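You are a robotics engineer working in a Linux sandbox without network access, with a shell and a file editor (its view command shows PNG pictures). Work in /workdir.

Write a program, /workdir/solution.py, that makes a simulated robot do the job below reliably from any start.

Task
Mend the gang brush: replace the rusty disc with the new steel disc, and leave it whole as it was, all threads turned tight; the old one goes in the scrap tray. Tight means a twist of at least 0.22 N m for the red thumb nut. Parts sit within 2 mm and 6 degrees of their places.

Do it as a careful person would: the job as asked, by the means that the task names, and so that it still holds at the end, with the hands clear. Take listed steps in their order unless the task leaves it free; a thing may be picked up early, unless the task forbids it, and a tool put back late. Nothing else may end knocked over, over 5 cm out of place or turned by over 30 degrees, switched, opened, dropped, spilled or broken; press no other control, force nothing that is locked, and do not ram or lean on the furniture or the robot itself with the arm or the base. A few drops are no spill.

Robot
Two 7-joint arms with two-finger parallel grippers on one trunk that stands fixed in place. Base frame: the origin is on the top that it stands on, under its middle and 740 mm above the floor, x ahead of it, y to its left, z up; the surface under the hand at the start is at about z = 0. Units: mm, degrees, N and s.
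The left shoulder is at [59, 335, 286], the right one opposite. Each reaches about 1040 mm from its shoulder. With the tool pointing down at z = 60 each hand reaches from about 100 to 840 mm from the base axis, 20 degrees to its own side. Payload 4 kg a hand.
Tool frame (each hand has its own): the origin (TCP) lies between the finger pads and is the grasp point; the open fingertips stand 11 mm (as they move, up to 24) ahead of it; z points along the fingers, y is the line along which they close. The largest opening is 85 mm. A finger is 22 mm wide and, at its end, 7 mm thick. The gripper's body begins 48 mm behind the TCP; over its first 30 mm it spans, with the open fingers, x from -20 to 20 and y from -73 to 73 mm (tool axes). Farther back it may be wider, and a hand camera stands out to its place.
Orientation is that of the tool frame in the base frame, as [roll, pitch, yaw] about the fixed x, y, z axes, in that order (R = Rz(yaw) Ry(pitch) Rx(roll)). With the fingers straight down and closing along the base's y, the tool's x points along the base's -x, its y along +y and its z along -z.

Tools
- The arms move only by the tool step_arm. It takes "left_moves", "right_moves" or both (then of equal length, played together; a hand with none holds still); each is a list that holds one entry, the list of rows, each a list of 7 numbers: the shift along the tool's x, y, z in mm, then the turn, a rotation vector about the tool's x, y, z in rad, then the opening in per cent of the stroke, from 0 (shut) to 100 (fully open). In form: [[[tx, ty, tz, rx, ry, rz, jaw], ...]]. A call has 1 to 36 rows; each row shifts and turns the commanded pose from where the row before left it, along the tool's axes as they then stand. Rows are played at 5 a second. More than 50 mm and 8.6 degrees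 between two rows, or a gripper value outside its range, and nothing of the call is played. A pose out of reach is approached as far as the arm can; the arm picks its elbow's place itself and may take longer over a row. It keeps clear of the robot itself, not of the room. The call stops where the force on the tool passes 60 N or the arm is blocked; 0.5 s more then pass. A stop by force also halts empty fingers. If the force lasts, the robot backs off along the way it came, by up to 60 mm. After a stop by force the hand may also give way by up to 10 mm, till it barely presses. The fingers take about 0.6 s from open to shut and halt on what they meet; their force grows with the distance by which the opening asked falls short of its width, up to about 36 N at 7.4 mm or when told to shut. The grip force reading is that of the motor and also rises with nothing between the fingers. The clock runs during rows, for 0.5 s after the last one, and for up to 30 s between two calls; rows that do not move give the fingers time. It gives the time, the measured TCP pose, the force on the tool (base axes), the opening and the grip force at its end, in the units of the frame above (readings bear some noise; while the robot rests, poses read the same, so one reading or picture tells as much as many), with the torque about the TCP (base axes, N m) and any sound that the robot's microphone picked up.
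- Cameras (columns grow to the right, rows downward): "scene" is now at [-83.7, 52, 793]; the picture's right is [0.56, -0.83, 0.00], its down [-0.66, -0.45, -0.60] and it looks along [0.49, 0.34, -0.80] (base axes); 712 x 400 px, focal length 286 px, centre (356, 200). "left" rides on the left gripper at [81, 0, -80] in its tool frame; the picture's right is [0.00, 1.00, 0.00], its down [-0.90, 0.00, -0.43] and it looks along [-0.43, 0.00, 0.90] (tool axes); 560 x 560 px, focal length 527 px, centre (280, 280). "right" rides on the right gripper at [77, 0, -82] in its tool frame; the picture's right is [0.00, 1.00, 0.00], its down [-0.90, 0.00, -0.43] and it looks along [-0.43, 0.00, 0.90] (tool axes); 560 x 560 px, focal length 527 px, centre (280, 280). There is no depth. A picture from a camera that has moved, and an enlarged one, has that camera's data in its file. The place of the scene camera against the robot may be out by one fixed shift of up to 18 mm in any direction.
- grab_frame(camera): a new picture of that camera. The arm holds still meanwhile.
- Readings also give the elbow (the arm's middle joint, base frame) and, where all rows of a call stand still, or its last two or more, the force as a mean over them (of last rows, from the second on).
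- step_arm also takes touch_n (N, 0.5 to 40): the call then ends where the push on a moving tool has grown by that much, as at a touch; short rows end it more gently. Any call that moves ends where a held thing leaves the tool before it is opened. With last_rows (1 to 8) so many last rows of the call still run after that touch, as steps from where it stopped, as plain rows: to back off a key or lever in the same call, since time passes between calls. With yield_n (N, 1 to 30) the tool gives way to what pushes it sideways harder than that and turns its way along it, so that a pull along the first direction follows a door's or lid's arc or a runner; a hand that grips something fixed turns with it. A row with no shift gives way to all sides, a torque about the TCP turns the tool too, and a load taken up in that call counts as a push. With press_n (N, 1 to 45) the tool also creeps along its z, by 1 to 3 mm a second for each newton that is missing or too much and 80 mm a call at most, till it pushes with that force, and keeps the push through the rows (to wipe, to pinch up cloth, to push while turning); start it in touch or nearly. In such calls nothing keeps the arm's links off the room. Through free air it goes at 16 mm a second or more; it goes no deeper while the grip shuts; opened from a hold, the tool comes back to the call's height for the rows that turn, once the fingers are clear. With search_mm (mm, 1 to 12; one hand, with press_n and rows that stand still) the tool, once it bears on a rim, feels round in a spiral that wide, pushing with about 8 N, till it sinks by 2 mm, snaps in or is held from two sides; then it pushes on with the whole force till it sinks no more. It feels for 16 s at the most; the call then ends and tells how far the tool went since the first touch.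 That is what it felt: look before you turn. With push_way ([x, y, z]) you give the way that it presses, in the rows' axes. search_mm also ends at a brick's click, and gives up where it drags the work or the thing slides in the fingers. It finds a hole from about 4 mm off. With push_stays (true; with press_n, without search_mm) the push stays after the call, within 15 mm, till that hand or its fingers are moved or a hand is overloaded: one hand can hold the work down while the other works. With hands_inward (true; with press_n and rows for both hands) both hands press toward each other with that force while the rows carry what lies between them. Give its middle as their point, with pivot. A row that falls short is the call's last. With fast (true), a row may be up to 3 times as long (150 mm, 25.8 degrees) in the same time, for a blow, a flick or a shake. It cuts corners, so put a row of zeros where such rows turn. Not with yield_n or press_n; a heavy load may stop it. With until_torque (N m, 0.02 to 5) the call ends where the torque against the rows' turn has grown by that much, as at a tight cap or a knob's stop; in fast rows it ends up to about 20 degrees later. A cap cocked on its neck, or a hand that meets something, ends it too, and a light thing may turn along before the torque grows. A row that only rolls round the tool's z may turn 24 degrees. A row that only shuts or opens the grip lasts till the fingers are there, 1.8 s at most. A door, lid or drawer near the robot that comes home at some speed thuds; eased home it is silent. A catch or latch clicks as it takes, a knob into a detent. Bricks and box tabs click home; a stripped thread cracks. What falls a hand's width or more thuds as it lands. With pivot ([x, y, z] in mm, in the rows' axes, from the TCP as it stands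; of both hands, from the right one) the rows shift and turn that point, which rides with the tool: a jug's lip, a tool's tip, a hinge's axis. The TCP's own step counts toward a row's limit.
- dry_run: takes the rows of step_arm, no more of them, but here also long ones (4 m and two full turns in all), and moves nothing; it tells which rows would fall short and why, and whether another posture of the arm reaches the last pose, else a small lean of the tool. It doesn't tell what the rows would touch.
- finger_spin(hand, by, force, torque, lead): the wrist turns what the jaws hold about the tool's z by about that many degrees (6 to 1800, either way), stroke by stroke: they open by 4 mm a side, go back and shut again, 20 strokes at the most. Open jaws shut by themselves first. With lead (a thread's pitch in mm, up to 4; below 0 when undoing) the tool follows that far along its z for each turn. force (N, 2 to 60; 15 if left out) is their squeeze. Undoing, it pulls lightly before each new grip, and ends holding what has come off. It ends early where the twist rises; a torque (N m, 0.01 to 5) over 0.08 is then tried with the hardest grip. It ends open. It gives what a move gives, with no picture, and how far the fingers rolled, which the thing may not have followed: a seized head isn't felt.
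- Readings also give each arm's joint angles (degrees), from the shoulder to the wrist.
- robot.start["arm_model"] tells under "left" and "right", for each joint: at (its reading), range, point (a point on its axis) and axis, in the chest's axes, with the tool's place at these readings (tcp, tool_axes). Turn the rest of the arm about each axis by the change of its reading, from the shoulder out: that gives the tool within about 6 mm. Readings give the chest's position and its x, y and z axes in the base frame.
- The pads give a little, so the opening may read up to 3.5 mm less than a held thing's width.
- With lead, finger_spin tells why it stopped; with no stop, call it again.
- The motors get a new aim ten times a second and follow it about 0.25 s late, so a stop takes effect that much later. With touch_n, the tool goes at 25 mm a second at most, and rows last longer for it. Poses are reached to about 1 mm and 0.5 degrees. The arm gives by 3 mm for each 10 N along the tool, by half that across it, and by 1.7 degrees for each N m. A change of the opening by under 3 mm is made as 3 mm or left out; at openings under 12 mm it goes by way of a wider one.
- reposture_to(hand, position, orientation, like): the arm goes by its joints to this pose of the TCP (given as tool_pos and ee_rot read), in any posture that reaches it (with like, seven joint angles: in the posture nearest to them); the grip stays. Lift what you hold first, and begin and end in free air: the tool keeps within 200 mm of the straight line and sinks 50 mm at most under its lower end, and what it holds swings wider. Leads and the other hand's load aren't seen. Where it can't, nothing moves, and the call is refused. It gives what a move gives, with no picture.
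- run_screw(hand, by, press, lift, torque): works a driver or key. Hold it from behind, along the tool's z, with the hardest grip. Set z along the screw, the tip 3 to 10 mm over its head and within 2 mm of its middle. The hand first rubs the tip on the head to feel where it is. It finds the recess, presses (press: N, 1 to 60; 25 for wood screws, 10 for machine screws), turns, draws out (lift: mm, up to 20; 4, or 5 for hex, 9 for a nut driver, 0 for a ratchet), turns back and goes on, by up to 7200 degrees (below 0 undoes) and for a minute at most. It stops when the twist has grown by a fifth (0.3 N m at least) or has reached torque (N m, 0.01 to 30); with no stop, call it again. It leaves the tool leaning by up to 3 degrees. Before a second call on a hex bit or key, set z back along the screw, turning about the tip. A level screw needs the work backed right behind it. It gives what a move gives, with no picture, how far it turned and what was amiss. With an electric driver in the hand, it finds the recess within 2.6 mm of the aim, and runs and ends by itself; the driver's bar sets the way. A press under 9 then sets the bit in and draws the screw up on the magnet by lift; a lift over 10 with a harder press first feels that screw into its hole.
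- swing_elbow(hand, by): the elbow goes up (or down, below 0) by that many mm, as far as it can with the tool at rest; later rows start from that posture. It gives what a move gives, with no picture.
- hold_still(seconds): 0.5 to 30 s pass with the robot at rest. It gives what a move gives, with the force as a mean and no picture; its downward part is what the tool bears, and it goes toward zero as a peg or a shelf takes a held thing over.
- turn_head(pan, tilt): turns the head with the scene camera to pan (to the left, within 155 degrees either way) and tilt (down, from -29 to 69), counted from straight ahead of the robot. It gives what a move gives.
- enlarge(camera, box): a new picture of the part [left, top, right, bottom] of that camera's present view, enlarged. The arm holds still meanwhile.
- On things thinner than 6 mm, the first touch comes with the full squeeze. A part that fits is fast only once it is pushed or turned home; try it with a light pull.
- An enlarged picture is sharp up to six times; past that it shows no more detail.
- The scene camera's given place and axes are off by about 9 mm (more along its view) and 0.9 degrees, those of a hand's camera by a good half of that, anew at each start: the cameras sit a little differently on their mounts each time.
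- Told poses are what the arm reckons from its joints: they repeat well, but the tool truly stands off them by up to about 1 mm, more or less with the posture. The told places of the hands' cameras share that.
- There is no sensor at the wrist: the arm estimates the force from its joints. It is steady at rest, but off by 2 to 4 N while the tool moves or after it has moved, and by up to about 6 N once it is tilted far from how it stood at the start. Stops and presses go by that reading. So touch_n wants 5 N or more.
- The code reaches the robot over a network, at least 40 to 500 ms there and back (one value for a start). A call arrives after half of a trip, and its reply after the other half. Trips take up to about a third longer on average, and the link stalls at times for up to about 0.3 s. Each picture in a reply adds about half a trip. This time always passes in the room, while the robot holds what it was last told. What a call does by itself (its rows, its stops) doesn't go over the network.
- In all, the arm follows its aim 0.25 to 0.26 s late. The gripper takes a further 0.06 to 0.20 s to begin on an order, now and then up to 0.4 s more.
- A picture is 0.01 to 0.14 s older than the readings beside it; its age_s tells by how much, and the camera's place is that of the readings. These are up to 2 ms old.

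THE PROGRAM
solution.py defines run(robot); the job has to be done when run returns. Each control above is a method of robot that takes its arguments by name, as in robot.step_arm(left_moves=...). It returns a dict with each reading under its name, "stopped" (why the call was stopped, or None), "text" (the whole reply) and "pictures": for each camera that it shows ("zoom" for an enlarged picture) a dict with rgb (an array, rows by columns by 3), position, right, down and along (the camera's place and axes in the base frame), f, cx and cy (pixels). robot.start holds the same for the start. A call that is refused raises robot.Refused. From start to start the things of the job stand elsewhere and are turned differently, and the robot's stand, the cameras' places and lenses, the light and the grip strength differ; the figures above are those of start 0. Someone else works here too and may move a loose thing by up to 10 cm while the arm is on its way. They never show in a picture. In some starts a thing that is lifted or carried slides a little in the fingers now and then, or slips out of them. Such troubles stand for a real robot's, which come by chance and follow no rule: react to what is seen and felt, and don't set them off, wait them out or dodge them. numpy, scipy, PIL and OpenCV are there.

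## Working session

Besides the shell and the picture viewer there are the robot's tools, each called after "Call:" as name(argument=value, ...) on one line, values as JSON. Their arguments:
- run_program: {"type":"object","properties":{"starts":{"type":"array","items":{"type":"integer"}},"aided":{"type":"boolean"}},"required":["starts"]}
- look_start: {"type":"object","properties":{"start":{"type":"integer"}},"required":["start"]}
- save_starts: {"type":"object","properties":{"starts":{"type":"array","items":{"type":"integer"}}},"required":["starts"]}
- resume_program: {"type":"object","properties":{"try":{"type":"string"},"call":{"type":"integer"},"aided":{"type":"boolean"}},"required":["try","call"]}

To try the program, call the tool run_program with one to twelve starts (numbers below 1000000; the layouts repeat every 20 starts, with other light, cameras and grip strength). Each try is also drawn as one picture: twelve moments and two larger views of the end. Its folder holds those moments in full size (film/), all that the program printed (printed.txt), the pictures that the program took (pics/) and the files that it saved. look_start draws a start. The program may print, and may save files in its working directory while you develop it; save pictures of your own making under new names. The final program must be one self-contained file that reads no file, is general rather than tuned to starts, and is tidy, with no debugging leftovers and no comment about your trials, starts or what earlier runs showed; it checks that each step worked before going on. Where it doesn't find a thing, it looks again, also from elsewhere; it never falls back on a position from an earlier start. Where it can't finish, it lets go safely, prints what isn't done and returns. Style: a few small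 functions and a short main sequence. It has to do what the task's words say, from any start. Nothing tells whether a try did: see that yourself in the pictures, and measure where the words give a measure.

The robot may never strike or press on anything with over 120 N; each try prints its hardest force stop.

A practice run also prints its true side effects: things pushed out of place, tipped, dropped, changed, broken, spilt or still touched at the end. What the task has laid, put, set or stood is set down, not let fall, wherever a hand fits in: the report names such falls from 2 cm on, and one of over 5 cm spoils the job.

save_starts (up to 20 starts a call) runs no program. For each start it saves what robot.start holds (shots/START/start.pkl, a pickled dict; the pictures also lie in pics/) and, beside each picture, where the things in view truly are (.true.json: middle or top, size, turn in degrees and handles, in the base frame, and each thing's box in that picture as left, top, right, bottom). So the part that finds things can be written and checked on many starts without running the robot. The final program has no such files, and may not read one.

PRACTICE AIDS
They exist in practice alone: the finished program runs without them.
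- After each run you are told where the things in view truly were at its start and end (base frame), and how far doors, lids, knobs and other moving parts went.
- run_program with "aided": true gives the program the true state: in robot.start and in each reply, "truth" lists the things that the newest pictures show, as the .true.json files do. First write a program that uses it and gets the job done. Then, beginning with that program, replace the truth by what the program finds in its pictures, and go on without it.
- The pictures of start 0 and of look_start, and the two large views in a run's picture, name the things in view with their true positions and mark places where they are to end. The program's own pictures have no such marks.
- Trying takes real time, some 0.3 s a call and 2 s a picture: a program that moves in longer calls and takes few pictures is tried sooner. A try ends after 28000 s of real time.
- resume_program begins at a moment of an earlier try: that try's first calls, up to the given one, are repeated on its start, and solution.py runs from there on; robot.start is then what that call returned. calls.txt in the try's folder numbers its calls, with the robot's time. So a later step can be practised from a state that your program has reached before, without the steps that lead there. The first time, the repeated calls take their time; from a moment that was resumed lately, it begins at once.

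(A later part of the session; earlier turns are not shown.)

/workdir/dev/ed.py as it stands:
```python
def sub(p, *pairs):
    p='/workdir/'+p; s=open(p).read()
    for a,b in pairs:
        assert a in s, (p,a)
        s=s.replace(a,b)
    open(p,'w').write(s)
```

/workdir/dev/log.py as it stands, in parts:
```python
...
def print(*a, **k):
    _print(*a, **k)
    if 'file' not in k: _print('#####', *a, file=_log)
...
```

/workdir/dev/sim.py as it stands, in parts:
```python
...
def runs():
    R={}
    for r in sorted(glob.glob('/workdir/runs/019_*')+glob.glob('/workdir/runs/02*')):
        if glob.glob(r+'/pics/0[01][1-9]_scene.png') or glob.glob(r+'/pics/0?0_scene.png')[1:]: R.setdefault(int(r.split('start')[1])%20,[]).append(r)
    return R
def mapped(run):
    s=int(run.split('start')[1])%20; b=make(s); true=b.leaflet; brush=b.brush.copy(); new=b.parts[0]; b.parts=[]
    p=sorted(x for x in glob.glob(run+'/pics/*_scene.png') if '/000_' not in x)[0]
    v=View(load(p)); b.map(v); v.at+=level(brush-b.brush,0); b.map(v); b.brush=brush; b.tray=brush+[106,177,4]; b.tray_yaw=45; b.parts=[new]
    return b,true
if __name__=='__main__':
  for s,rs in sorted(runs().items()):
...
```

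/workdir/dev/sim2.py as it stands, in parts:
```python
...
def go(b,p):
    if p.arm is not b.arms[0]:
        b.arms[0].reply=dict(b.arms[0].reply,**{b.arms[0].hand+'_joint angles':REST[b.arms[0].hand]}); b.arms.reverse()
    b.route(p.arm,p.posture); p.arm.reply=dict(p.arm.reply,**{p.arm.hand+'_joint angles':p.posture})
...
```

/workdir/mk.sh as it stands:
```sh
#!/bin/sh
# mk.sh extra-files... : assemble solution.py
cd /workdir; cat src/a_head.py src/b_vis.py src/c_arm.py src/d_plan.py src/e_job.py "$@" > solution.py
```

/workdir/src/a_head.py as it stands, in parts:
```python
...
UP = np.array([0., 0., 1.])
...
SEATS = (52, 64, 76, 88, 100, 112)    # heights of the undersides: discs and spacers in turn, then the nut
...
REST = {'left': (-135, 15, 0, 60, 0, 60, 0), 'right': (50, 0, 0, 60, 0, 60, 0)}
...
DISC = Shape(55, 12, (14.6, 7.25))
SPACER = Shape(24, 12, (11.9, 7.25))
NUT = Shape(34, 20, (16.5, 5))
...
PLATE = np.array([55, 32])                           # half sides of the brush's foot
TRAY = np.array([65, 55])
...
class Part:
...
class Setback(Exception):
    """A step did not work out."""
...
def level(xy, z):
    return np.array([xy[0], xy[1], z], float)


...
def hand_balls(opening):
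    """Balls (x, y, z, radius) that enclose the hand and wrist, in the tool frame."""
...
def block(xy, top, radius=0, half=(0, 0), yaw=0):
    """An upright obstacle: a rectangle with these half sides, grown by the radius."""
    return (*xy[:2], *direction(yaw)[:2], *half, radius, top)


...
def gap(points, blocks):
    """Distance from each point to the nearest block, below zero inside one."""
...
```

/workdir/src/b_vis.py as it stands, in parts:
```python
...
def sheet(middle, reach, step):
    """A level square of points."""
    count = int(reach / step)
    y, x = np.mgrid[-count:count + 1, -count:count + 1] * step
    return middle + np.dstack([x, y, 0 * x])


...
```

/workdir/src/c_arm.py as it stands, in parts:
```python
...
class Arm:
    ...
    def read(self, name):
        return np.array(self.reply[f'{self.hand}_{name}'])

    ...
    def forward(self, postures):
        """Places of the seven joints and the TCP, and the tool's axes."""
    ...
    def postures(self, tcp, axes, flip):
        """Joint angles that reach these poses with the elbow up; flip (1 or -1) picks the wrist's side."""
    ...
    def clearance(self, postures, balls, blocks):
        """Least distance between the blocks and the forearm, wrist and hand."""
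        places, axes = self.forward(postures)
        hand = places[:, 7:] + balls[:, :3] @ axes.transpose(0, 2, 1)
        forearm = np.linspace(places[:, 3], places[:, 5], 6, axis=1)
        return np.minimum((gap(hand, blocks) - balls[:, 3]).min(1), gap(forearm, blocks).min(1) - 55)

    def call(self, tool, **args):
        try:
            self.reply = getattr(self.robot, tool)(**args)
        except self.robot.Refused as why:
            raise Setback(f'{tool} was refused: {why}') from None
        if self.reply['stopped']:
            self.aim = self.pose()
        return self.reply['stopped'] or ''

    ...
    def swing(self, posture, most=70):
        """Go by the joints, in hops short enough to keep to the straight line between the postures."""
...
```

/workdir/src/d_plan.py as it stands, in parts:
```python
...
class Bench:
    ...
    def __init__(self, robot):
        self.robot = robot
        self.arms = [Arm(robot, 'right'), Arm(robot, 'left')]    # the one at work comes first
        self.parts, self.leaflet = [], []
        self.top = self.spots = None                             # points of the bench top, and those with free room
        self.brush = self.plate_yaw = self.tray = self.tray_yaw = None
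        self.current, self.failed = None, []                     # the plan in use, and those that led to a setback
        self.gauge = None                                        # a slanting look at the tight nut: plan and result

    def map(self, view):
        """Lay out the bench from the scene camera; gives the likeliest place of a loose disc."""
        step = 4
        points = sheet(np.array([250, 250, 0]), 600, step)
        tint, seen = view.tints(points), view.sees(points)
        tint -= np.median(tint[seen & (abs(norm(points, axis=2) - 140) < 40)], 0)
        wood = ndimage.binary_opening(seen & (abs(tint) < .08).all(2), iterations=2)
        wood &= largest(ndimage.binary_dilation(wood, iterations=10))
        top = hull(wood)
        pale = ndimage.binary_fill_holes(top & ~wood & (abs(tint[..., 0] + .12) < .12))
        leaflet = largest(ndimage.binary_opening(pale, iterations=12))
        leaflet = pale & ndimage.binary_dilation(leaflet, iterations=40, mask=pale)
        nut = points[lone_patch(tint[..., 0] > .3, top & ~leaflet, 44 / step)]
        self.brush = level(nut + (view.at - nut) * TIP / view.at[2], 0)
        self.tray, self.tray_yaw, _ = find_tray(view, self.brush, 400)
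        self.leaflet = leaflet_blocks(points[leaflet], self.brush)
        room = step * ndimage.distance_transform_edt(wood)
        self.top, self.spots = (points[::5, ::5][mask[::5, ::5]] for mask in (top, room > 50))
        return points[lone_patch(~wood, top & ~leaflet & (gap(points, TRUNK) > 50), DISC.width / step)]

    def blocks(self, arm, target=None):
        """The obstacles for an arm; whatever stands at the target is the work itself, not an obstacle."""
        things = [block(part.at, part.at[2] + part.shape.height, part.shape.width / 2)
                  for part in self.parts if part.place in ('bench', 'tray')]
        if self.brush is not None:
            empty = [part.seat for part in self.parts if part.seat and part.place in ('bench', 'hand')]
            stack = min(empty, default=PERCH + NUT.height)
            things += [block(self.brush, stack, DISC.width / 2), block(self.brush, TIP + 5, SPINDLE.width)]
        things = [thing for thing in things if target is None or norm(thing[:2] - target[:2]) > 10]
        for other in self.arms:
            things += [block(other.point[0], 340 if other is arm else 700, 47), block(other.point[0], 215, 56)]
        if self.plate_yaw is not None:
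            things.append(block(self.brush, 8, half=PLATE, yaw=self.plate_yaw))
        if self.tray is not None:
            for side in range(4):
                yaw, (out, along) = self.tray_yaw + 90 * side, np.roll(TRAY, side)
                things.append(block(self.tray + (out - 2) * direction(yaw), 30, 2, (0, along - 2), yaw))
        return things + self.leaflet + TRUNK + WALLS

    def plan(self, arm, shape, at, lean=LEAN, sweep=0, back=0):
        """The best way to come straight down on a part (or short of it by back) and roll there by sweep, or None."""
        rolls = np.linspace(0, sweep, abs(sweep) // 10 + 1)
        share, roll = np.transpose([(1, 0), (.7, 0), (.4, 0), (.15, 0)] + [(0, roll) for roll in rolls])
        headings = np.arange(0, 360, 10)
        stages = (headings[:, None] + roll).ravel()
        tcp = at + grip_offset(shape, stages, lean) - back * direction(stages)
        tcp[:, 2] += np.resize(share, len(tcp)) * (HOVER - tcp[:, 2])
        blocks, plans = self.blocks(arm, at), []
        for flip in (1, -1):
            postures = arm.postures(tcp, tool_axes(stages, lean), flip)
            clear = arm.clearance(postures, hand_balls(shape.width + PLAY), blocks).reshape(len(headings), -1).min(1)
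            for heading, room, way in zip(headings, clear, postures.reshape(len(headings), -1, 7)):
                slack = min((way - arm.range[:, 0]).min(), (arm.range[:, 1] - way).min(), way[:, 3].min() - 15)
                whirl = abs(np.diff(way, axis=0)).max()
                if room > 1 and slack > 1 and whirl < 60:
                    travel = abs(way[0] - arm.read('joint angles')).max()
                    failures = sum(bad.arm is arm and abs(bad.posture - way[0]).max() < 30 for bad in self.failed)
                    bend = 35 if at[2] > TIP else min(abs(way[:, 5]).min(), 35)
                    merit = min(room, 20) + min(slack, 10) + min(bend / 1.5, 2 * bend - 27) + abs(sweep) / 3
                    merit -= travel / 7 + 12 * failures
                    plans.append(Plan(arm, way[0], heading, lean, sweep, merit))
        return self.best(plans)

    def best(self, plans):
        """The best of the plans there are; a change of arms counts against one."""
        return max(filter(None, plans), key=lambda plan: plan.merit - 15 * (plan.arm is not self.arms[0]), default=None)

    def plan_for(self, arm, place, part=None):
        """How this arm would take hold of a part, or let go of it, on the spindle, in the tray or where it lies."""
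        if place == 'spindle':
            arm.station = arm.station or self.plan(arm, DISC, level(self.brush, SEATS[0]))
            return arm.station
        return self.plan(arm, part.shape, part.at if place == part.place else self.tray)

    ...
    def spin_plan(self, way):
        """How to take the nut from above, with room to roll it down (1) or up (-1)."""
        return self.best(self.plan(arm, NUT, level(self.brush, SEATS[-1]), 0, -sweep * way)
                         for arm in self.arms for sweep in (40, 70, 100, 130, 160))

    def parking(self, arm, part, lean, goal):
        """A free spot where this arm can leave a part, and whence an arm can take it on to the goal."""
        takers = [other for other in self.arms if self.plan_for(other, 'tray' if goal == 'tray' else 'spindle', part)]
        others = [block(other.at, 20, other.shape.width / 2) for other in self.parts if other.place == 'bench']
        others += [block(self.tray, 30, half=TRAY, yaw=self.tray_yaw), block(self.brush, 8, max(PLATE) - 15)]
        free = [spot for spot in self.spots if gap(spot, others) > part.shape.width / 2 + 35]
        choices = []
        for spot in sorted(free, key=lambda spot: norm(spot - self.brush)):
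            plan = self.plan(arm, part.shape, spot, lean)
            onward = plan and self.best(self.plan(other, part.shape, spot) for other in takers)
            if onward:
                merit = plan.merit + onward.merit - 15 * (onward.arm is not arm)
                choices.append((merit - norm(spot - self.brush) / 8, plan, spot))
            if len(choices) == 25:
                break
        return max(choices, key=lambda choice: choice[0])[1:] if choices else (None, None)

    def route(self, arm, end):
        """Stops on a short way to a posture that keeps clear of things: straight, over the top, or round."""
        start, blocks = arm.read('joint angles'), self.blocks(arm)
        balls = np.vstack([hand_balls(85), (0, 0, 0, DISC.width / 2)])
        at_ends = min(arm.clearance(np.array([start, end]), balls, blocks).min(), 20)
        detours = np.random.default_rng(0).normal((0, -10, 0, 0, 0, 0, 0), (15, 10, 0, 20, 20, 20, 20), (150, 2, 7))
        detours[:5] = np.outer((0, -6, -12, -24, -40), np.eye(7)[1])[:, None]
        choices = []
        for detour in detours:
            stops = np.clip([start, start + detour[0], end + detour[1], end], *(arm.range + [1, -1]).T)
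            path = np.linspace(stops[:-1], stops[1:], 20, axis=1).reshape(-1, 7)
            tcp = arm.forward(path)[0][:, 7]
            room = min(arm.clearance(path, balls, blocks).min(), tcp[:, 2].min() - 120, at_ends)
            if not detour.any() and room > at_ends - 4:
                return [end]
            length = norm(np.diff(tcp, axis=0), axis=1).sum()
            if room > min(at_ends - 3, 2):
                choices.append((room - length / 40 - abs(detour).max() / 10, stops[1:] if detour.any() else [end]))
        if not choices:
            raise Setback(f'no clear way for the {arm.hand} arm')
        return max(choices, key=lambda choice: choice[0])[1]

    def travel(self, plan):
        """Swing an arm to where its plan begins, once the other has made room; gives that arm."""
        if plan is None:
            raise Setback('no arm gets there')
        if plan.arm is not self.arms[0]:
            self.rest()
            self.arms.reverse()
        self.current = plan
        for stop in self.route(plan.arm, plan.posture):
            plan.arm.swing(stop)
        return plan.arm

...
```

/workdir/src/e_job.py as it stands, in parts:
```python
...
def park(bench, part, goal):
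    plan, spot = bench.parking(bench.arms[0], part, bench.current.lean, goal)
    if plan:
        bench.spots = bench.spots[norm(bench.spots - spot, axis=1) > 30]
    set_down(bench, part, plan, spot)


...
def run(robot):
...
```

```bash
cd /workdir/dev && cat > edit1.py <<'EOF'
from ed import sub
s=open('/workdir/src/d_plan.py').read()
old=s[s.index("    def route(self, arm, end):"):s.index("    def travel(self, plan):")]
new='''    def route(self, arm, end):
        """Stops on a short way to a posture that keeps clear of things; a level way is preferred."""
        start, blocks = arm.read('joint angles'), self.blocks(arm)
        balls = np.vstack([hand_balls(85), (0, 0, 0, DISC.width / 2)])
        at_ends = min(arm.clearance(np.array([start, end]), balls, blocks).min(), 20)
        for ways in (arm.level_ways(start, end), arm.free_ways(start, end)):
            choices = []
            for stops in ways:
                path = np.linspace(stops[:-1], stops[1:], 60 // len(stops), axis=1).reshape(-1, 7)
                tcp = arm.forward(path)[0][:, 7]
                room = min(arm.clearance(path, balls, blocks).min(), tcp[:, 2].min() - 120, at_ends)
                length = norm(np.diff(tcp, axis=0), axis=1).sum()
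                if room > at_ends - 4 and length < 1.1 * norm(tcp[-1] - tcp[0]) + 20:
                    return stops[1:]
                if room > min(at_ends - 3, 2):
                    choices.append((room - length / 40 - abs(np.diff(stops, axis=0)).max(1).sum() / 15, stops[1:]))
            if choices:
                return max(choices, key=lambda choice: choice[0])[1]
        raise Setback(f'no clear way for the {arm.hand} arm')

'''
sub('src/d_plan.py',(old,new))
sub('src/c_arm.py',("    def call(self, tool, **args):",'''    def level_ways(self, start, end):
        """Ways between two postures on which the hand turns only about the upright, so that a part stays level."""
        places, axes = self.forward(np.array([start, end]))
        *tilt, yaw = Rotation.from_matrix(axes[1] @ axes[0].T).as_rotvec(degrees=True)
        along = np.linspace(0, 1, 25)[:, None]
        bows = np.random.default_rng(0).normal(0, (50, 50, 30, 25), (120, 2, 4))
        bows[0] = 0
        for bow in bows if norm(tilt) < 6 else ():
            for turn in (yaw, yaw - 360 * np.sign(yaw)):
                way = along * [*(places[1, 7] - places[0, 7]), turn] + np.sin(np.pi * along * [1, 2]) @ bow
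                turned = Rotation.from_rotvec(way[:, 3:] * UP, degrees=True).as_matrix() @ axes[0]
                way = self.postures(places[0, 7] + way[:, :3], turned, np.sign(end[5]))
                way[[0, -1]] = start, end
                steps = abs(np.diff(way, axis=0)).max(1)
                if steps.max() < 50 and self.slack(way) > 0:
                    yield way[np.linspace(0, 24, min(int(steps.sum() / 30) + 2, 9), dtype=int)]

    def free_ways(self, start, end):
        """Ways between two postures: straight, over the top, and round."""
        yield np.array([start, end])
        detours = np.random.default_rng(0).normal((0, -10, 0, 0, 0, 0, 0), (15, 10, 0, 20, 20, 20, 20), (150, 2, 7))
        detours[:4] = np.outer((-6, -12, -24, -40), np.eye(7)[1])[:, None]
        for first, last in detours:
            yield np.clip([start, start + first, end + last, end], *(self.range + [1, -1]).T)

    def slack(self, postures):
        """How far the joints stay from their limits, and the elbow from being straight."""
        return min((postures - self.range[:, 0]).min(), (self.range[:, 1] - postures).min(), postures[:, 3].min() - 15)

    def call(self, tool, **args):'''))
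sub('src/d_plan.py',("""                slack = min((way - arm.range[:, 0]).min(), (arm.range[:, 1] - way).min(), way[:, 3].min() - 15)
                whirl = abs(np.diff(way, axis=0)).max()
""","""                slack, whirl = arm.slack(way), abs(np.diff(way, axis=0)).max()
"""),
("""        for other in self.arms:
            things += [block(other.point[0], 340 if other is arm else 700, 47), block(other.point[0], 215, 56)]
""","""        things += [block(other.point[0], 340 if other is arm else 700, 47) for other in self.arms]
"""),
("""        blocks, plans = self.blocks(arm, at), []
""","""        blocks, plans = self.blocks(arm, at), []
        if sweep:    # a spin is only allowed farther from the arms' feet
            blocks += [block(other.point[0], 215, 56) for other in self.arms]
"""))
EOF
python3 edit1.py && sh ../mk.sh && cat > sim3.py <<'EOF'
from sim import *
from multiprocessing import Pool
def setq(a,q): a.reply=dict(a.reply,**{a.hand+'_joint angles':q})
def go(b,p):
    a=p.arm
    if a is not b.arms[0]:
        setq(b.arms[0],REST[b.arms[0].hand]); b.arms.reverse()
    t=time.time(); st=np.array([a.read('joint angles'),*b.route(a,p.posture)]); t=time.time()-t; setq(a,p.posture); b.current=p
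    path=np.linspace(st[:-1],st[1:],12,axis=1).reshape(-1,7); P,ax=a.forward(path); up=ax@(ax[0].T@UP)
    return '%2d°/%d/%d'%(np.degrees(np.arccos(up[:,2].min().clip(-1,1))),P[:,7,2].max(),len(st)-1)
def one(run):
    t0=time.time(); b,_=mapped(run); new=b.parts[0]; out=[run[14:].replace('_start','/').ljust(7)]; spots=[]
    for a in b.arms: setq(a,REST[a.hand])
    try:
        p=b.spin_plan(-1); go(b,p)
        for sh,seat in zip((NUT,DISC,SPACER,DISC,SPACER),SEATS[::-1]):
            part=Part('x',sh,'grey',seat,'spindle',level(b.brush,seat)); b.parts.append(part)
            if sh!=NUT: p=b.best(b.plan_for(a,'spindle') for a in b.arms); go(b,p)
            part.place='hand'; p,spot=b.parking(b.arms[0],part,p.lean,'bench')
            b.spots = b.spots[norm(b.spots - spot, axis=1) > 30]; spots.append('%d,%d'%tuple(spot[:2]))
            out.append(p.arm.hand[0]+go(b,p)); part.place,part.at='bench',spot
        rusty=Part('x',DISC,'rusty',52,'spindle',level(b.brush,52)); b.parts.append(rusty); new.seat=52
        out.append('|')
        for part in [rusty,new]+b.parts[-2:0:-1]:
            goal='tray' if part is rusty else 'spindle'
            picks = [b.plan_for(arm, part.place, part) for arm in b.arms]
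            easy = [pick for pick in picks if pick and pick.merit > 0]
            direct = b.best(pick for pick in easy if b.plan_for(pick.arm, goal, part))
            if not direct: out.append('REPARK'); part.place='spindle'; continue
            go(b,direct); part.place='hand'; out.append(direct.arm.hand[0]+go(b,b.plan_for(direct.arm,goal,part))); part.place=goal
            if goal=='tray': part.at=b.tray; part.seat=None
    except (Setback,TypeError) as e: out.append(str(e))
    return ' '.join(x.ljust(10) if x!='|' else x for x in out)+' %ds  '%(time.time()-t0)+' '.join(spots)
if __name__=='__main__':
    R=[rs[-1] for s,rs in sorted(runs().items()) if not sys.argv[1:] or str(s) in sys.argv[1:]]
    for r in Pool(2).imap(one,R): print(r,flush=True)
EOF
time python3 sim3.py
```

```text
027/100    l23°/365/3 l 0°/180/2 l 0°/184/4 l 0°/190/5 l 0°/180/3 | l 0°/179/1 l 0°/180/1 l 0°/180/3 l 0°/225/5 l 0°/216/4 l 0°/180/2 no clear way for the left arm 24s  230,-70 130,250 30,210 -50,170 110,170
027/101    r 0°/180/2 r 0°/180/1 r 0°/179/1 r 1°/179/2 r 0°/210/2 | r 0°/180/2 r 0°/179/1 r 0°/210/2 r 1°/179/2 r 0°/179/1 r 0°/180/1 r 8°/209/1 20s  250,170 70,230 50,150 150,70 -10,210
027/102    l 0°/182/1 l 0°/180/1 l 0°/180/1 l 0°/180/2 l 0°/180/1 | l 0°/180/1 l15°/180/1 l 0°/180/1 l 0°/180/2 l 0°/180/1 l 0°/180/1 l 0°/180/1 19s  450,410 430,330 310,530 350,270 490,470
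027/103    l 0°/182/2 l28°/370/3 l29°/360/3 l 0°/180/2 l45°/300/3 | l 0°/180/1 l 0°/180/1 l24°/231/3 l 0°/180/2 l15°/228/3 l24°/227/3 l 1°/180/1 28s  510,510 270,330 190,310 590,490 230,250
027/104    r 0°/180/1 r 0°/179/1 r 0°/182/1 r 0°/179/1 r 0°/179/1 | r 0°/181/2 r 1°/184/1 r 0°/179/1 r 0°/179/1 r 0°/182/1 r 0°/179/1 r 0°/182/1 14s  270,190 50,210 210,130 310,290 90,130
027/105    r 0°/180/1 r 0°/180/2 r 0°/179/2 r 0°/179/1 r 6°/202/1 | r 0°/181/2 r 0°/181/1 r 6°/202/1 r 0°/179/1 r 0°/179/2 r 0°/180/2 r 0°/181/1 22s  250,190 150,110 70,90 -70,150 310,230
026/26     r 0°/180/2 r 0°/179/2 r 1°/190/3 r 2°/200/3 r 3°/197/3 | r 1°/179/2 REPARK     r 1°/189/4 r 0°/230/3 r 0°/179/2 r 0°/179/2 r 0°/210/2 26s  30,190 10,110 -50,190 -110,130 -10,250
025/7      r 0°/180/1 r 0°/179/1 r 0°/179/2 r 0°/179/2 r 9°/214/1 | r 0°/180/2 r 0°/179/2 r 9°/214/1 r 0°/179/2 r 0°/179/2 r 0°/179/1 r 5°/199/1 19s  250,190 90,210 170,170 110,110 310,230
025/8      r 0°/180/1 r 0°/179/1 r 0°/179/1 r 0°/179/1 r 0°/179/2 | r 0°/181/2 r 0°/179/2 r 0°/179/2 r 0°/179/1 r 0°/179/1 r 0°/179/1 r 0°/182/1 17s  270,190 90,210 190,170 310,270 10,230
026/29     r 0°/179/2 r 0°/182/3 r 0°/199/3 r 1°/199/4 r 0°/179/2 | r 1°/179/2 r 0°/180/2 r 0°/179/2 r 0°/230/3 r 0°/230/3 r 0°/179/2 r 1°/182/4 20s  30,230 10,130 -50,190 -110,130 90,90
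028/110    l 0°/184/1 l 0°/180/1 l 0°/180/2 l 0°/180/2 l 1°/180/1 | l 0°/180/2 l70°/241/3 l 1°/180/1 l 0°/180/2 l 0°/180/2 l 0°/180/1 l 0°/180/1 16s  390,370 350,290 290,230 210,190 430,310
028/111    r 0°/180/2 r 0°/180/1 r 0°/180/1 r13°/299/3 r 0°/181/2 | r 1°/219/5 r 5°/194/1 r 0°/181/2 r23°/327/3 r 0°/180/1 r 0°/180/1 r 0°/179/1 19s  250,210 390,350 350,270 90,230 450,410
029/12     l 0°/180/1 l 0°/181/1 l 0°/183/2 l 1°/181/2 l 1°/180/1 | l 0°/180/2 l18°/213/3 l 1°/180/1 l 1°/181/2 l 0°/183/2 l 0°/181/1 l 0°/180/1 14s  390,610 310,570 510,490 370,350 570,550
028/113    l 0°/186/1 l 0°/179/2 l 1°/179/1 l 0°/179/3 l 0°/179/3 | l 1°/179/1 l 0°/179/2 l 0°/179/3 l 0°/179/3 l 1°/179/1 l 0°/179/2 l 0°/179/1 18s  410,410 190,230 470,450 130,150 110,230
026/34     r 0°/196/3 r 0°/199/3 r 0°/182/3 r 1°/199/4 r40°/357/1 | r 1°/179/2 REPARK     r40°/357/1 r 0°/230/3 r 0°/182/3 r 0°/230/3 r 0°/179/2 28s  50,130 -30,190 -30,110 -110,130 390,390
028/115    r 0°/180/1 r 0°/179/2 r 0°/179/2 r 9°/216/1 r 0°/180/2 | r 0°/180/2 r 0°/179/1 r 0°/180/2 r 9°/216/1 r 0°/179/2 r 0°/179/2 r 4°/195/1 21s  270,190 -10,230 130,130 330,250 190,150
026/16     l 0°/185/1 l 0°/180/1 l 0°/180/1 l 1°/180/1 l 0°/180/2 | l 0°/180/2 r 0°/180/1 r29°/286/3 r 0°/180/2 r17°/250/1 r17°/250/1 r22°/274/1 17s  410,350 350,290 290,230 430,430 490,350
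028/117    l 0°/186/1 l47°/521/3 l 1°/180/1 l49°/561/3 l 0°/180/2 | l 0°/180/2 l70°/247/3 l 0°/180/2 l49°/561/3 l 1°/180/1 l47°/521/3 l 0°/180/1 21s  410,390 170,190 450,450 230,90 510,430
025/18     l 0°/180/1 l29°/375/3 l26°/373/3 l48°/509/3 l26°/372/3 | l 0°/180/1 l21°/267/3 l26°/372/3 l34°/349/3 l24°/227/3 l24°/229/3 l 0°/180/1 30s  310,550 270,310 290,230 190,250 310,170
026/39     r 0°/180/2 r 1°/189/3 r 0°/179/2 r 0°/179/2 r 1°/186/3 | r 1°/179/2 r 0°/179/1 r 0°/186/3 r 0°/230/3 r 0°/179/2 r 0°/179/2 r 0°/179/2 24s  70,110 -10,190 -10,110 -110,170 -110,90
real	3m38.105s
user	6m53.059s
sys	0m7.035s
```

```bash
cd /workdir/dev && cat > edit2.py <<'EOF'
from ed import sub
s=open('/workdir/src/d_plan.py').read()
old=s[s.index("    def parking(self"):s.index("    def travel(self, plan):")]
new='''    def parking(self, arm, part, lean, goal):
        """A free spot where this arm can leave a part, and whence an arm can take it on to the goal."""
        takers = [other for other in self.arms if self.plan_for(other, 'tray' if goal == 'tray' else 'spindle', part)]
        others = [block(other.at, 20, other.shape.width / 2) for other in self.parts if other.place == 'bench']
        others += [block(self.tray, 30, half=TRAY, yaw=self.tray_yaw), block(self.brush, 8, max(PLATE) - 15)]
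        choices = []
        for worth, spot in self.spots:
            plan = gap(spot, others) > part.shape.width / 2 + 35 and self.plan(arm, part.shape, spot, lean)
            onward = plan and self.best(self.plan(other, part.shape, spot) for other in takers)
            if onward:
                choices.append((worth + plan.merit + onward.merit - 15 * (onward.arm is not arm), plan, spot))
            if len(choices) == 50:
                break
        choices = [choice[1:] for choice in sorted(choices, key=lambda choice: -choice[0])[:10]] or [(None, None)]
        return next((choice for choice in choices if choice[0] and self.route(choice[0], arm.level_ways)), choices[0])

    def route(self, plan, ways):
        """The stops of the best of these ways to where the plan begins, or none if none keeps clear of things."""
        arm, ends = plan.arm, np.array([plan.arm.read('joint angles'), plan.posture])
        blocks, balls = self.blocks(arm), np.vstack([hand_balls(85), (0, 0, 0, DISC.width / 2)])
        at_ends, choices = min(arm.clearance(ends, balls, blocks).min(), 20), []
        for stops in ways(*ends):
            path = np.linspace(stops[:-1], stops[1:], 60 // len(stops), axis=1).reshape(-1, 7)
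            tcp = arm.forward(path)[0][:, 7]
            room = min(arm.clearance(path, balls, blocks).min(), tcp[:, 2].min() - 120, at_ends)
            length = norm(np.diff(tcp, axis=0), axis=1).sum()
            if room > at_ends - 4 and length < 1.1 * norm(tcp[-1] - tcp[0]) + 20:
                return list(stops[1:])
            if room > min(at_ends - 3, 2):
                choices.append((room - length / 40 - abs(np.diff(stops, axis=0)).max(1).sum() / 15, list(stops[1:])))
        return max(choices, key=lambda choice: choice[0])[1] if choices else []

'''
sub('src/d_plan.py',(old,new),
("""        for stop in self.route(plan.arm, plan.posture):
            plan.arm.swing(stop)
""","""        stops = self.route(plan, plan.arm.level_ways) or self.route(plan, plan.arm.free_ways)
        if not stops:
            raise Setback(f'no clear way for the {plan.arm.hand} arm')
        for stop in stops:
            plan.arm.swing(stop)
"""),
("""        self.top, self.spots = (points[::5, ::5][mask[::5, ::5]] for mask in (top, room > 50))
""","""        worth = np.minimum(room, 110) / 4 - norm(points - self.brush, axis=2) / 15
        grid = (np.indices(top.shape) % 6 == 0).all(0)
        self.top, free = points[grid & top], grid & (room > 50)
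        self.spots = sorted(zip(worth[free], points[free]), key=lambda spot: -spot[0])
"""),
("""        self.top = self.spots = None                             # points of the bench top, and those with free room
""","""        self.top = None                                          # points of the bench top
        self.spots = []                                          # (worth, point) of those with room, the best first
"""))
sub('src/e_job.py',("        bench.spots = bench.spots[norm(bench.spots - spot, axis=1) > 30]\n","        bench.spots = [(worth, other) for worth, other in bench.spots if norm(other - spot) > 30]\n"))
EOF
python3 edit2.py && sh ../mk.sh && sed -i 's/\*b.route(a,p.posture)/*(b.route(p,a.level_ways) or b.route(p,a.free_ways))/; s/b.spots = b.spots\[norm(b.spots - spot, axis=1) > 30\]/b.spots=[x for x in b.spots if norm(x[1]-spot)>30]/; s/setq(a,p.posture); b.current=p/setq(a,p.posture); b.current=p\n    if len(st)<2: return "NOWAY"/' sim3.py && time python3 sim3.py
```

```text
027/100    l 0°/211/5 l 0°/180/2 l 0°/184/4 l 0°/218/5 l 0°/180/3 | l 0°/179/1 l 0°/180/1 l 0°/180/3 l 0°/188/5 l 0°/195/5 l 0°/180/2 lNOWAY     35s  250,-110 130,226 10,178 -62,154 82,154
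027/101    r 0°/181/1 r 0°/180/2 r 0°/179/1 r 0°/179/2 r 0°/179/2 | r 0°/180/2 r 0°/179/1 r 0°/179/2 r 0°/179/2 r 0°/179/1 r 0°/180/2 r 8°/211/1 29s  250,178 -14,178 58,226 58,106 -86,154
027/102    l 0°/180/2 l 0°/180/2 l 0°/180/2 l 0°/180/1 l 0°/180/2 | l 0°/180/1 l15°/180/1 l 0°/180/2 l 0°/180/1 l 0°/180/2 l 0°/180/2 l 0°/180/1 26s  466,394 394,298 346,226 514,466 298,274
027/103    l 0°/182/2 l41°/328/3 l 0°/180/2 l35°/387/3 l 0°/180/2 | l 0°/180/1 l 0°/180/1 l 0°/180/2 l35°/359/3 l 0°/180/2 l24°/228/3 l 1°/180/1 36s  538,514 250,274 610,514 178,202 322,298
027/104    r 0°/180/1 r 0°/179/1 r 0°/179/2 r 0°/179/2 r 0°/180/3 | r 0°/181/2 r 1°/184/1 r 0°/180/3 r 0°/179/2 r 0°/179/2 r 0°/179/1 r 6°/204/1 23s  274,178 10,178 -62,154 82,106 202,58
027/105    r 0°/180/1 r 0°/179/1 r 0°/179/2 r 0°/181/3 r 0°/182/3 | r 0°/181/2 r 0°/181/1 r 0°/182/3 r 0°/181/3 r 0°/179/2 r 0°/179/1 r 6°/201/1 15s  298,226 -86,154 82,82 178,130 226,202
026/26     r 0°/180/2 r 1°/199/3 r 2°/193/3 r36°/332/1 r28°/300/1 | r 1°/179/2 REPARK     r28°/300/1 r36°/332/1 r 1°/185/3 r 0°/179/2 r 0°/179/2 29s  34,154 -62,154 -38,226 418,394 346,346
025/7      r 0°/180/1 r 0°/180/1 r 0°/181/2 r 0°/179/3 r 0°/179/2 | r 0°/180/2 r 0°/179/2 r 0°/179/2 r 0°/179/3 r 1°/182/3 r 0°/180/1 r10°/219/1 30s  346,274 82,154 -62,154 178,154 10,130
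025/8      r 0°/180/1 r 0°/179/1 r 0°/179/2 r 0°/181/1 r 0°/179/1 | r 0°/181/2 r 0°/179/2 r 0°/179/1 r 0°/181/1 r 0°/179/2 r 0°/179/1 r 7°/209/1 29s  298,202 34,178 -38,154 226,154 106,202
026/29     r 0°/179/2 r 1°/198/4 r 0°/179/2 r 1°/200/4 r 2°/196/5 | r 1°/179/2 r 0°/180/2 r 1°/222/5 r 0°/230/3 r 0°/179/2 r 0°/230/3 r 0°/199/3 33s  10,226 -38,154 34,106 -134,154 -62,226
028/110    l 0°/188/1 l 0°/180/1 l 0°/180/2 l 0°/180/2 l 1°/180/1 | l 0°/180/2 l70°/241/3 l 1°/180/1 l 0°/180/2 l 0°/180/2 l 0°/180/1 l 1°/180/1 23s  442,394 370,298 298,226 226,178 490,442
028/111    r 0°/180/2 r 0°/182/2 r 0°/180/1 r 1°/179/4 r25°/367/3 | r 1°/219/5 r 5°/194/1 r 9°/248/3 r 3°/217/3 r 0°/180/1 r 0°/182/2 r 0°/179/1 24s  250,202 418,370 346,274 226,-86 -14,178
029/12     l 0°/181/2 l 0°/181/1 l 1°/181/2 l 0°/180/2 l 0°/183/2 | l 0°/180/2 l18°/213/3 l 0°/183/2 l 0°/180/2 l 1°/181/2 l 0°/181/1 l 0°/180/2 20s  610,562 346,586 370,346 322,274 514,490
028/113    l 0°/245/5 l 0°/179/1 l 0°/179/2 l 0°/179/3 l 1°/179/1 | l 1°/179/1 l 0°/179/2 l 1°/179/1 l 0°/179/3 l 0°/179/2 l 0°/179/1 lNOWAY     25s  298,-62 394,370 178,226 106,178 442,442
026/34     r 0°/196/3 r 0°/230/3 r 1°/199/4 r19°/441/3 r 2°/198/4 | r 1°/179/2 REPARK     r 1°/189/4 r 1°/181/4 r 0°/230/3 r 0°/230/3 r 0°/179/2 30s  34,130 -38,178 -110,130 106,-110 -14,250
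028/115    r 0°/180/1 r 0°/179/2 r 0°/179/2 r 0°/179/2 r 0°/179/2 | r 0°/180/2 r 0°/179/1 r 1°/179/2 r 0°/179/2 r 0°/179/2 r 0°/179/2 r 9°/216/1 35s  322,250 10,226 -62,178 130,106 -110,130
026/16     l 0°/183/2 l 0°/180/1 l 0°/180/1 l 0°/180/2 l 1°/180/1 | l 0°/180/2 r 0°/180/1 r33°/306/3 l 0°/180/2 l 0°/180/1 l 0°/180/1 l 1°/180/1 19s  490,418 394,322 418,394 586,370 466,346
028/117    l 0°/183/2 l 0°/180/2 l49°/512/3 l48°/567/3 l49°/543/3 | l 0°/180/2 l70°/247/3 l49°/543/3 l48°/567/3 l28°/376/3 l 0°/180/2 l 1°/180/1 36s  490,442 418,394 154,226 178,106 322,-62
025/18     l 0°/248/4 l 0°/180/1 l 0°/180/2 l 0°/180/4 l28°/387/3 | l 0°/180/1 l21°/267/3 l35°/375/3 l 0°/180/4 l 0°/180/2 l 0°/180/1 l26°/367/3 40s  394,58 298,538 250,250 226,58 250,178
026/39     r 0°/180/2 r 1°/199/3 r 0°/199/3 r 1°/200/3 r 0°/179/2 | r 1°/179/2 r 0°/179/1 r 0°/179/2 r 0°/199/3 r 0°/199/3 r 0°/179/2 r 0°/179/2 28s  58,106 -38,154 10,226 -134,106 -62,82
real	4m58.322s
user	9m19.169s
sys	0m6.772s
```

```bash
cd /workdir/dev && cat > p6.py <<'EOF'
from sim3 import *
import cv2
def one(s):
    run=runs()[s][-1]; b,_=mapped(run); new=b.parts[0]
    for a in b.arms: setq(a,REST[a.hand])
    p=b.spin_plan(-1); go(b,p)
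    part=Part('x',DISC,'grey',100,'spindle',level(b.brush,100)); b.parts.append(part)
    p=b.best(b.plan_for(a,'spindle') for a in b.arms); go(b,p); arm=p.arm; part.place='hand'
    im=np.full((450,450,3),255,'u1'); px=lambda q:(int((q[0]+200)/2),int((700-q[1])/2))
    for t in b.top: cv2.circle(im,px(t),1,(180,180,180),-1)
    P=sheet(np.array([250,250,10.]),450,2); g=gap(P,b.blocks(arm)[:-2])<0
    for t in P[g]:
        x,y=px(t)
        if 0<=x<450 and 0<=y<450: im[y,x]=(120,120,120)
    for w,spot in b.spots:
        if norm(spot-b.brush)>420: continue
        pl=b.plan(arm,DISC,spot)
        if pl is None: c=(0,0,0); r=1
        else:
            lv=next(arm.level_ways(arm.read('joint angles'),pl.posture),None) is not None and bool(b.route(pl,lambda *e: __import__('itertools').islice(arm.level_ways(*e),40)))
            c=(0,160,0) if lv else (0,0,220) if pl.posture[5]*p.posture[5]>0 else (220,0,0); r=int(np.clip(pl.merit/8+1,1,6))
        cv2.circle(im,px(spot),r,c,-1)
    cv2.putText(im,'L%d %s h%d %s'%(s,arm.hand,p.heading,p.posture),(5,15),0,.4,(0,0,0))
    return im
if __name__=='__main__':
    I=Pool(2).map(one,[int(x) for x in sys.argv[1:]]); cv2.imwrite('/tmp/p6.png',np.vstack([np.hstack(I[i:i+3]) for i in range(0,len(I),3)]))
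EOF
time python3 p6.py 17 18 3 6 0 11
```

```text
real	1m29.723s
user	2m29.625s
sys	0m3.480s
```

View /tmp/p6.png

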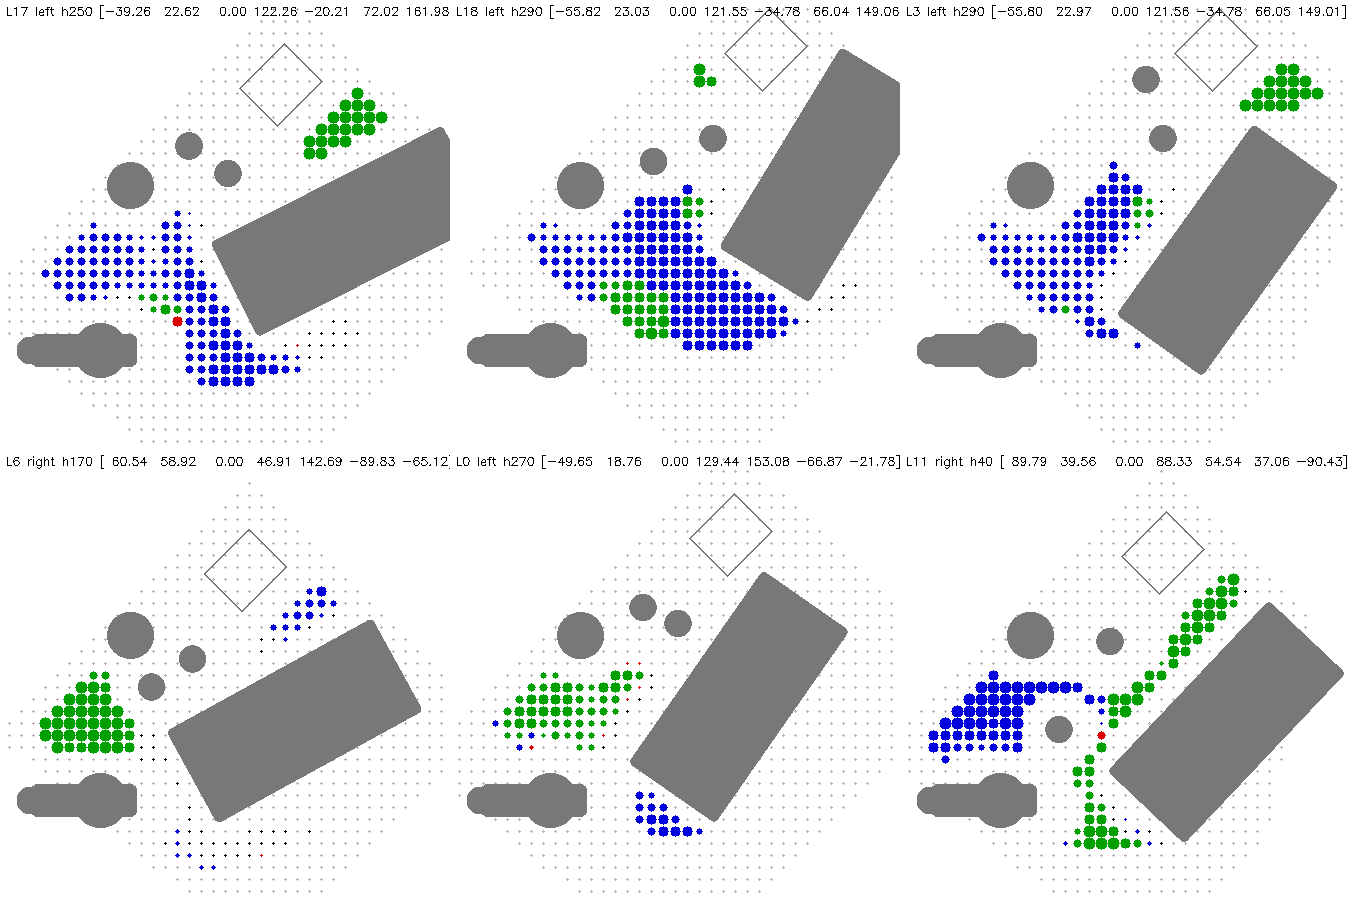

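```bash
cd /workdir/dev && python3 - <<'EOF'
from ed import sub
sub('src/d_plan.py',("worth = np.minimum(room, 110) / 4 - norm(points - self.brush, axis=2) / 15","worth = np.minimum(room, 90) / 5 - norm(points - self.brush, axis=2) / 8"),
("% 6 == 0","% 5 == 0"),("if len(choices) == 50:","if len(choices) == 40:"),
("""                    merit -= travel / 7 + 12 * failures
""","""                    merit -= travel / 7 + 12 * failures + 10 * (flip == other_side)
"""),
("""        blocks, plans = self.blocks(arm, at), []
""","""        blocks, plans = self.blocks(arm, at), []
        other_side = -np.sign(arm.read('joint angles')[5]) * any(part.place == 'hand' for part in self.parts)
"""))
EOF
sh ../mk.sh; time python3 sim3.py
```

```text
027/100    l 0°/211/5 l48°/489/3 l47°/491/3 l95°/361/3 lNOWAY     | l 1°/180/1 l68°/245/3 lNOWAY     lNOWAY     l47°/491/3 l48°/489/3 lNOWAY     56s  250,-110 150,250 50,190 -30,190 190,-10
027/101    r 0°/180/2 r 0°/179/1 r 0°/180/2 r 0°/179/2 r 1°/179/2 | r 0°/180/2 r 0°/179/1 r 1°/179/2 r 0°/179/2 r 0°/180/2 r 0°/179/1 r 8°/209/1 26s  250,170 50,210 -30,190 50,110 150,70
027/102    l 0°/182/1 l 0°/180/1 l 0°/180/1 l 0°/180/2 l 0°/180/1 | l 0°/180/1 l15°/180/1 l 0°/180/1 l 0°/180/2 l 0°/180/1 l 0°/180/1 l 0°/180/1 26s  450,390 410,310 310,530 350,230 490,450
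027/103    l 0°/182/2 l 0°/180/2 l25°/292/3 l 0°/180/2 l40°/330/3 | l 0°/180/1 l 0°/180/1 l34°/348/3 l 0°/180/2 l24°/228/3 l 0°/180/2 l 1°/180/1 37s  530,510 270,270 230,350 610,510 190,270
027/104    r 0°/181/1 r 0°/179/1 r 0°/180/1 r 0°/180/2 r 0°/179/2 | r 0°/181/2 r 1°/184/1 r 0°/179/2 r 0°/180/2 r 0°/180/1 r 0°/179/1 r 6°/203/1 24s  270,170 50,210 290,250 -50,170 50,130
027/105    r 0°/180/1 r 0°/180/2 r 1°/182/2 r 0°/179/1 r 0°/179/1 | r 0°/181/2 r 0°/181/1 r 0°/179/1 r 0°/179/1 r 1°/182/2 r 0°/180/2 r 3°/191/1 24s  270,210 130,90 190,150 -70,150 50,110
026/26     r 0°/197/3 r 0°/182/2 r47°/461/3 r15°/250/3 r 0°/182/3 | r21°/314/3 REPARK     r 0°/182/3 r31°/443/3 r34°/461/3 r 0°/182/2 r32°/466/3 35s  50,150 390,370 -10,210 -70,150 470,390
025/7      r 0°/180/2 r 0°/179/1 r 0°/179/2 r 0°/179/2 r 0°/179/2 | r 0°/180/2 r 0°/179/2 r 0°/179/2 r 0°/179/2 r 0°/179/2 r 0°/179/1 r 9°/214/1 25s  310,230 90,190 110,110 10,130 170,170
025/8      r 0°/180/1 r 0°/179/1 r 0°/179/1 r 0°/180/2 r 0°/179/1 | r 0°/181/2 r 0°/179/2 r 0°/179/1 r 0°/180/2 r 0°/179/1 r 0°/179/1 r 7°/206/1 22s  290,190 70,190 210,170 -30,190 150,150
026/29     r 0°/179/3 r 1°/196/4 r 0°/182/2 r15°/250/3 r26°/435/3 | r21°/314/3 r30°/380/3 r19°/336/3 r31°/443/3 r 0°/182/2 r27°/403/3 r31°/449/3 40s  10,230 190,-70 370,370 -70,150 250,-130
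028/110    l 0°/187/1 l 0°/180/1 l 0°/180/2 l 0°/180/2 l 1°/180/1 | l 0°/180/2 l70°/241/3 l 1°/180/1 l 0°/180/2 l 0°/180/2 l 0°/180/1 l 0°/180/1 24s  430,370 370,310 310,250 230,210 470,430
028/111    r 0°/180/2 r 0°/180/1 r 0°/179/1 r 1°/219/5 r 0°/179/2 | r 1°/219/5 r 5°/194/1 r 0°/179/2 r 2°/195/5 r 0°/179/1 r 0°/180/1 r 0°/179/1 19s  270,210 390,350 330,250 450,430 230,150
029/12     l 0°/180/1 l 0°/180/1 l 0°/181/1 l 0°/180/2 l 0°/180/2 | l 0°/180/2 l18°/213/3 l 0°/180/2 l 0°/180/2 l 0°/181/1 l 0°/180/1 l 0°/180/1 15s  370,610 550,530 310,570 350,310 310,390
028/113    l 0°/186/1 l48°/499/3 l 0°/180/4 l 1°/180/1 l47°/560/3 | l 1°/180/1 l 0°/180/1 l47°/560/3 l 1°/180/1 l 0°/180/4 l39°/351/3 l 0°/180/1 19s  410,410 170,230 130,110 470,470 190,90
026/34     r 0°/196/3 r15°/250/3 r 0°/183/2 rNOWAY     r29°/435/3 | r21°/314/3 REPARK     r21°/336/3 rNOWAY     r 0°/183/2 r50°/505/3 r41°/376/3 30s  50,130 -30,170 390,390 -150,130 190,-90
028/115    r 0°/180/1 r 0°/179/2 r 0°/179/2 r 0°/179/1 r 0°/180/2 | r 0°/180/2 r 0°/179/1 r 0°/180/2 r 0°/179/1 r 0°/179/2 r 0°/179/2 r 4°/195/1 20s  270,190 -10,230 130,130 -70,150 190,150
026/16     l 0°/187/1 l 0°/180/1 l 1°/180/1 l 0°/180/2 l 0°/180/1 | l 0°/180/2 r 0°/180/1 r18°/256/1 l 1°/180/2 l 1°/180/1 l 0°/180/1 l 0°/180/1 24s  430,370 370,310 470,430 550,390 310,250
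028/117    l 0°/187/1 l47°/531/3 l 0°/180/2 l 0°/249/4 l 0°/180/4 | l 0°/180/2 l70°/247/3 l 0°/180/4 l 2°/180/4 l 0°/180/2 l47°/531/3 l 1°/180/1 18s  430,410 170,170 490,450 170,70 70,130
025/18     l 0°/180/1 l 0°/180/2 l 0°/180/2 l 0°/180/4 l 0°/180/4 | l 0°/180/1 l21°/267/3 l 0°/180/4 l 0°/180/4 l35°/370/3 l 0°/180/2 l 0°/180/1 17s  310,530 270,270 250,190 230,110 150,150
026/39     r 0°/180/2 r14°/249/3 r 0°/182/2 r 1°/196/4 r 0°/181/3 | r21°/313/3 r34°/483/3 r 0°/181/3 r22°/336/3 r 0°/182/2 r22°/302/3 r39°/377/3 20s  50,110 -10,210 370,370 190,-70 430,430
real	4m29.819s
user	8m40.942s
sys	0m6.676s
```

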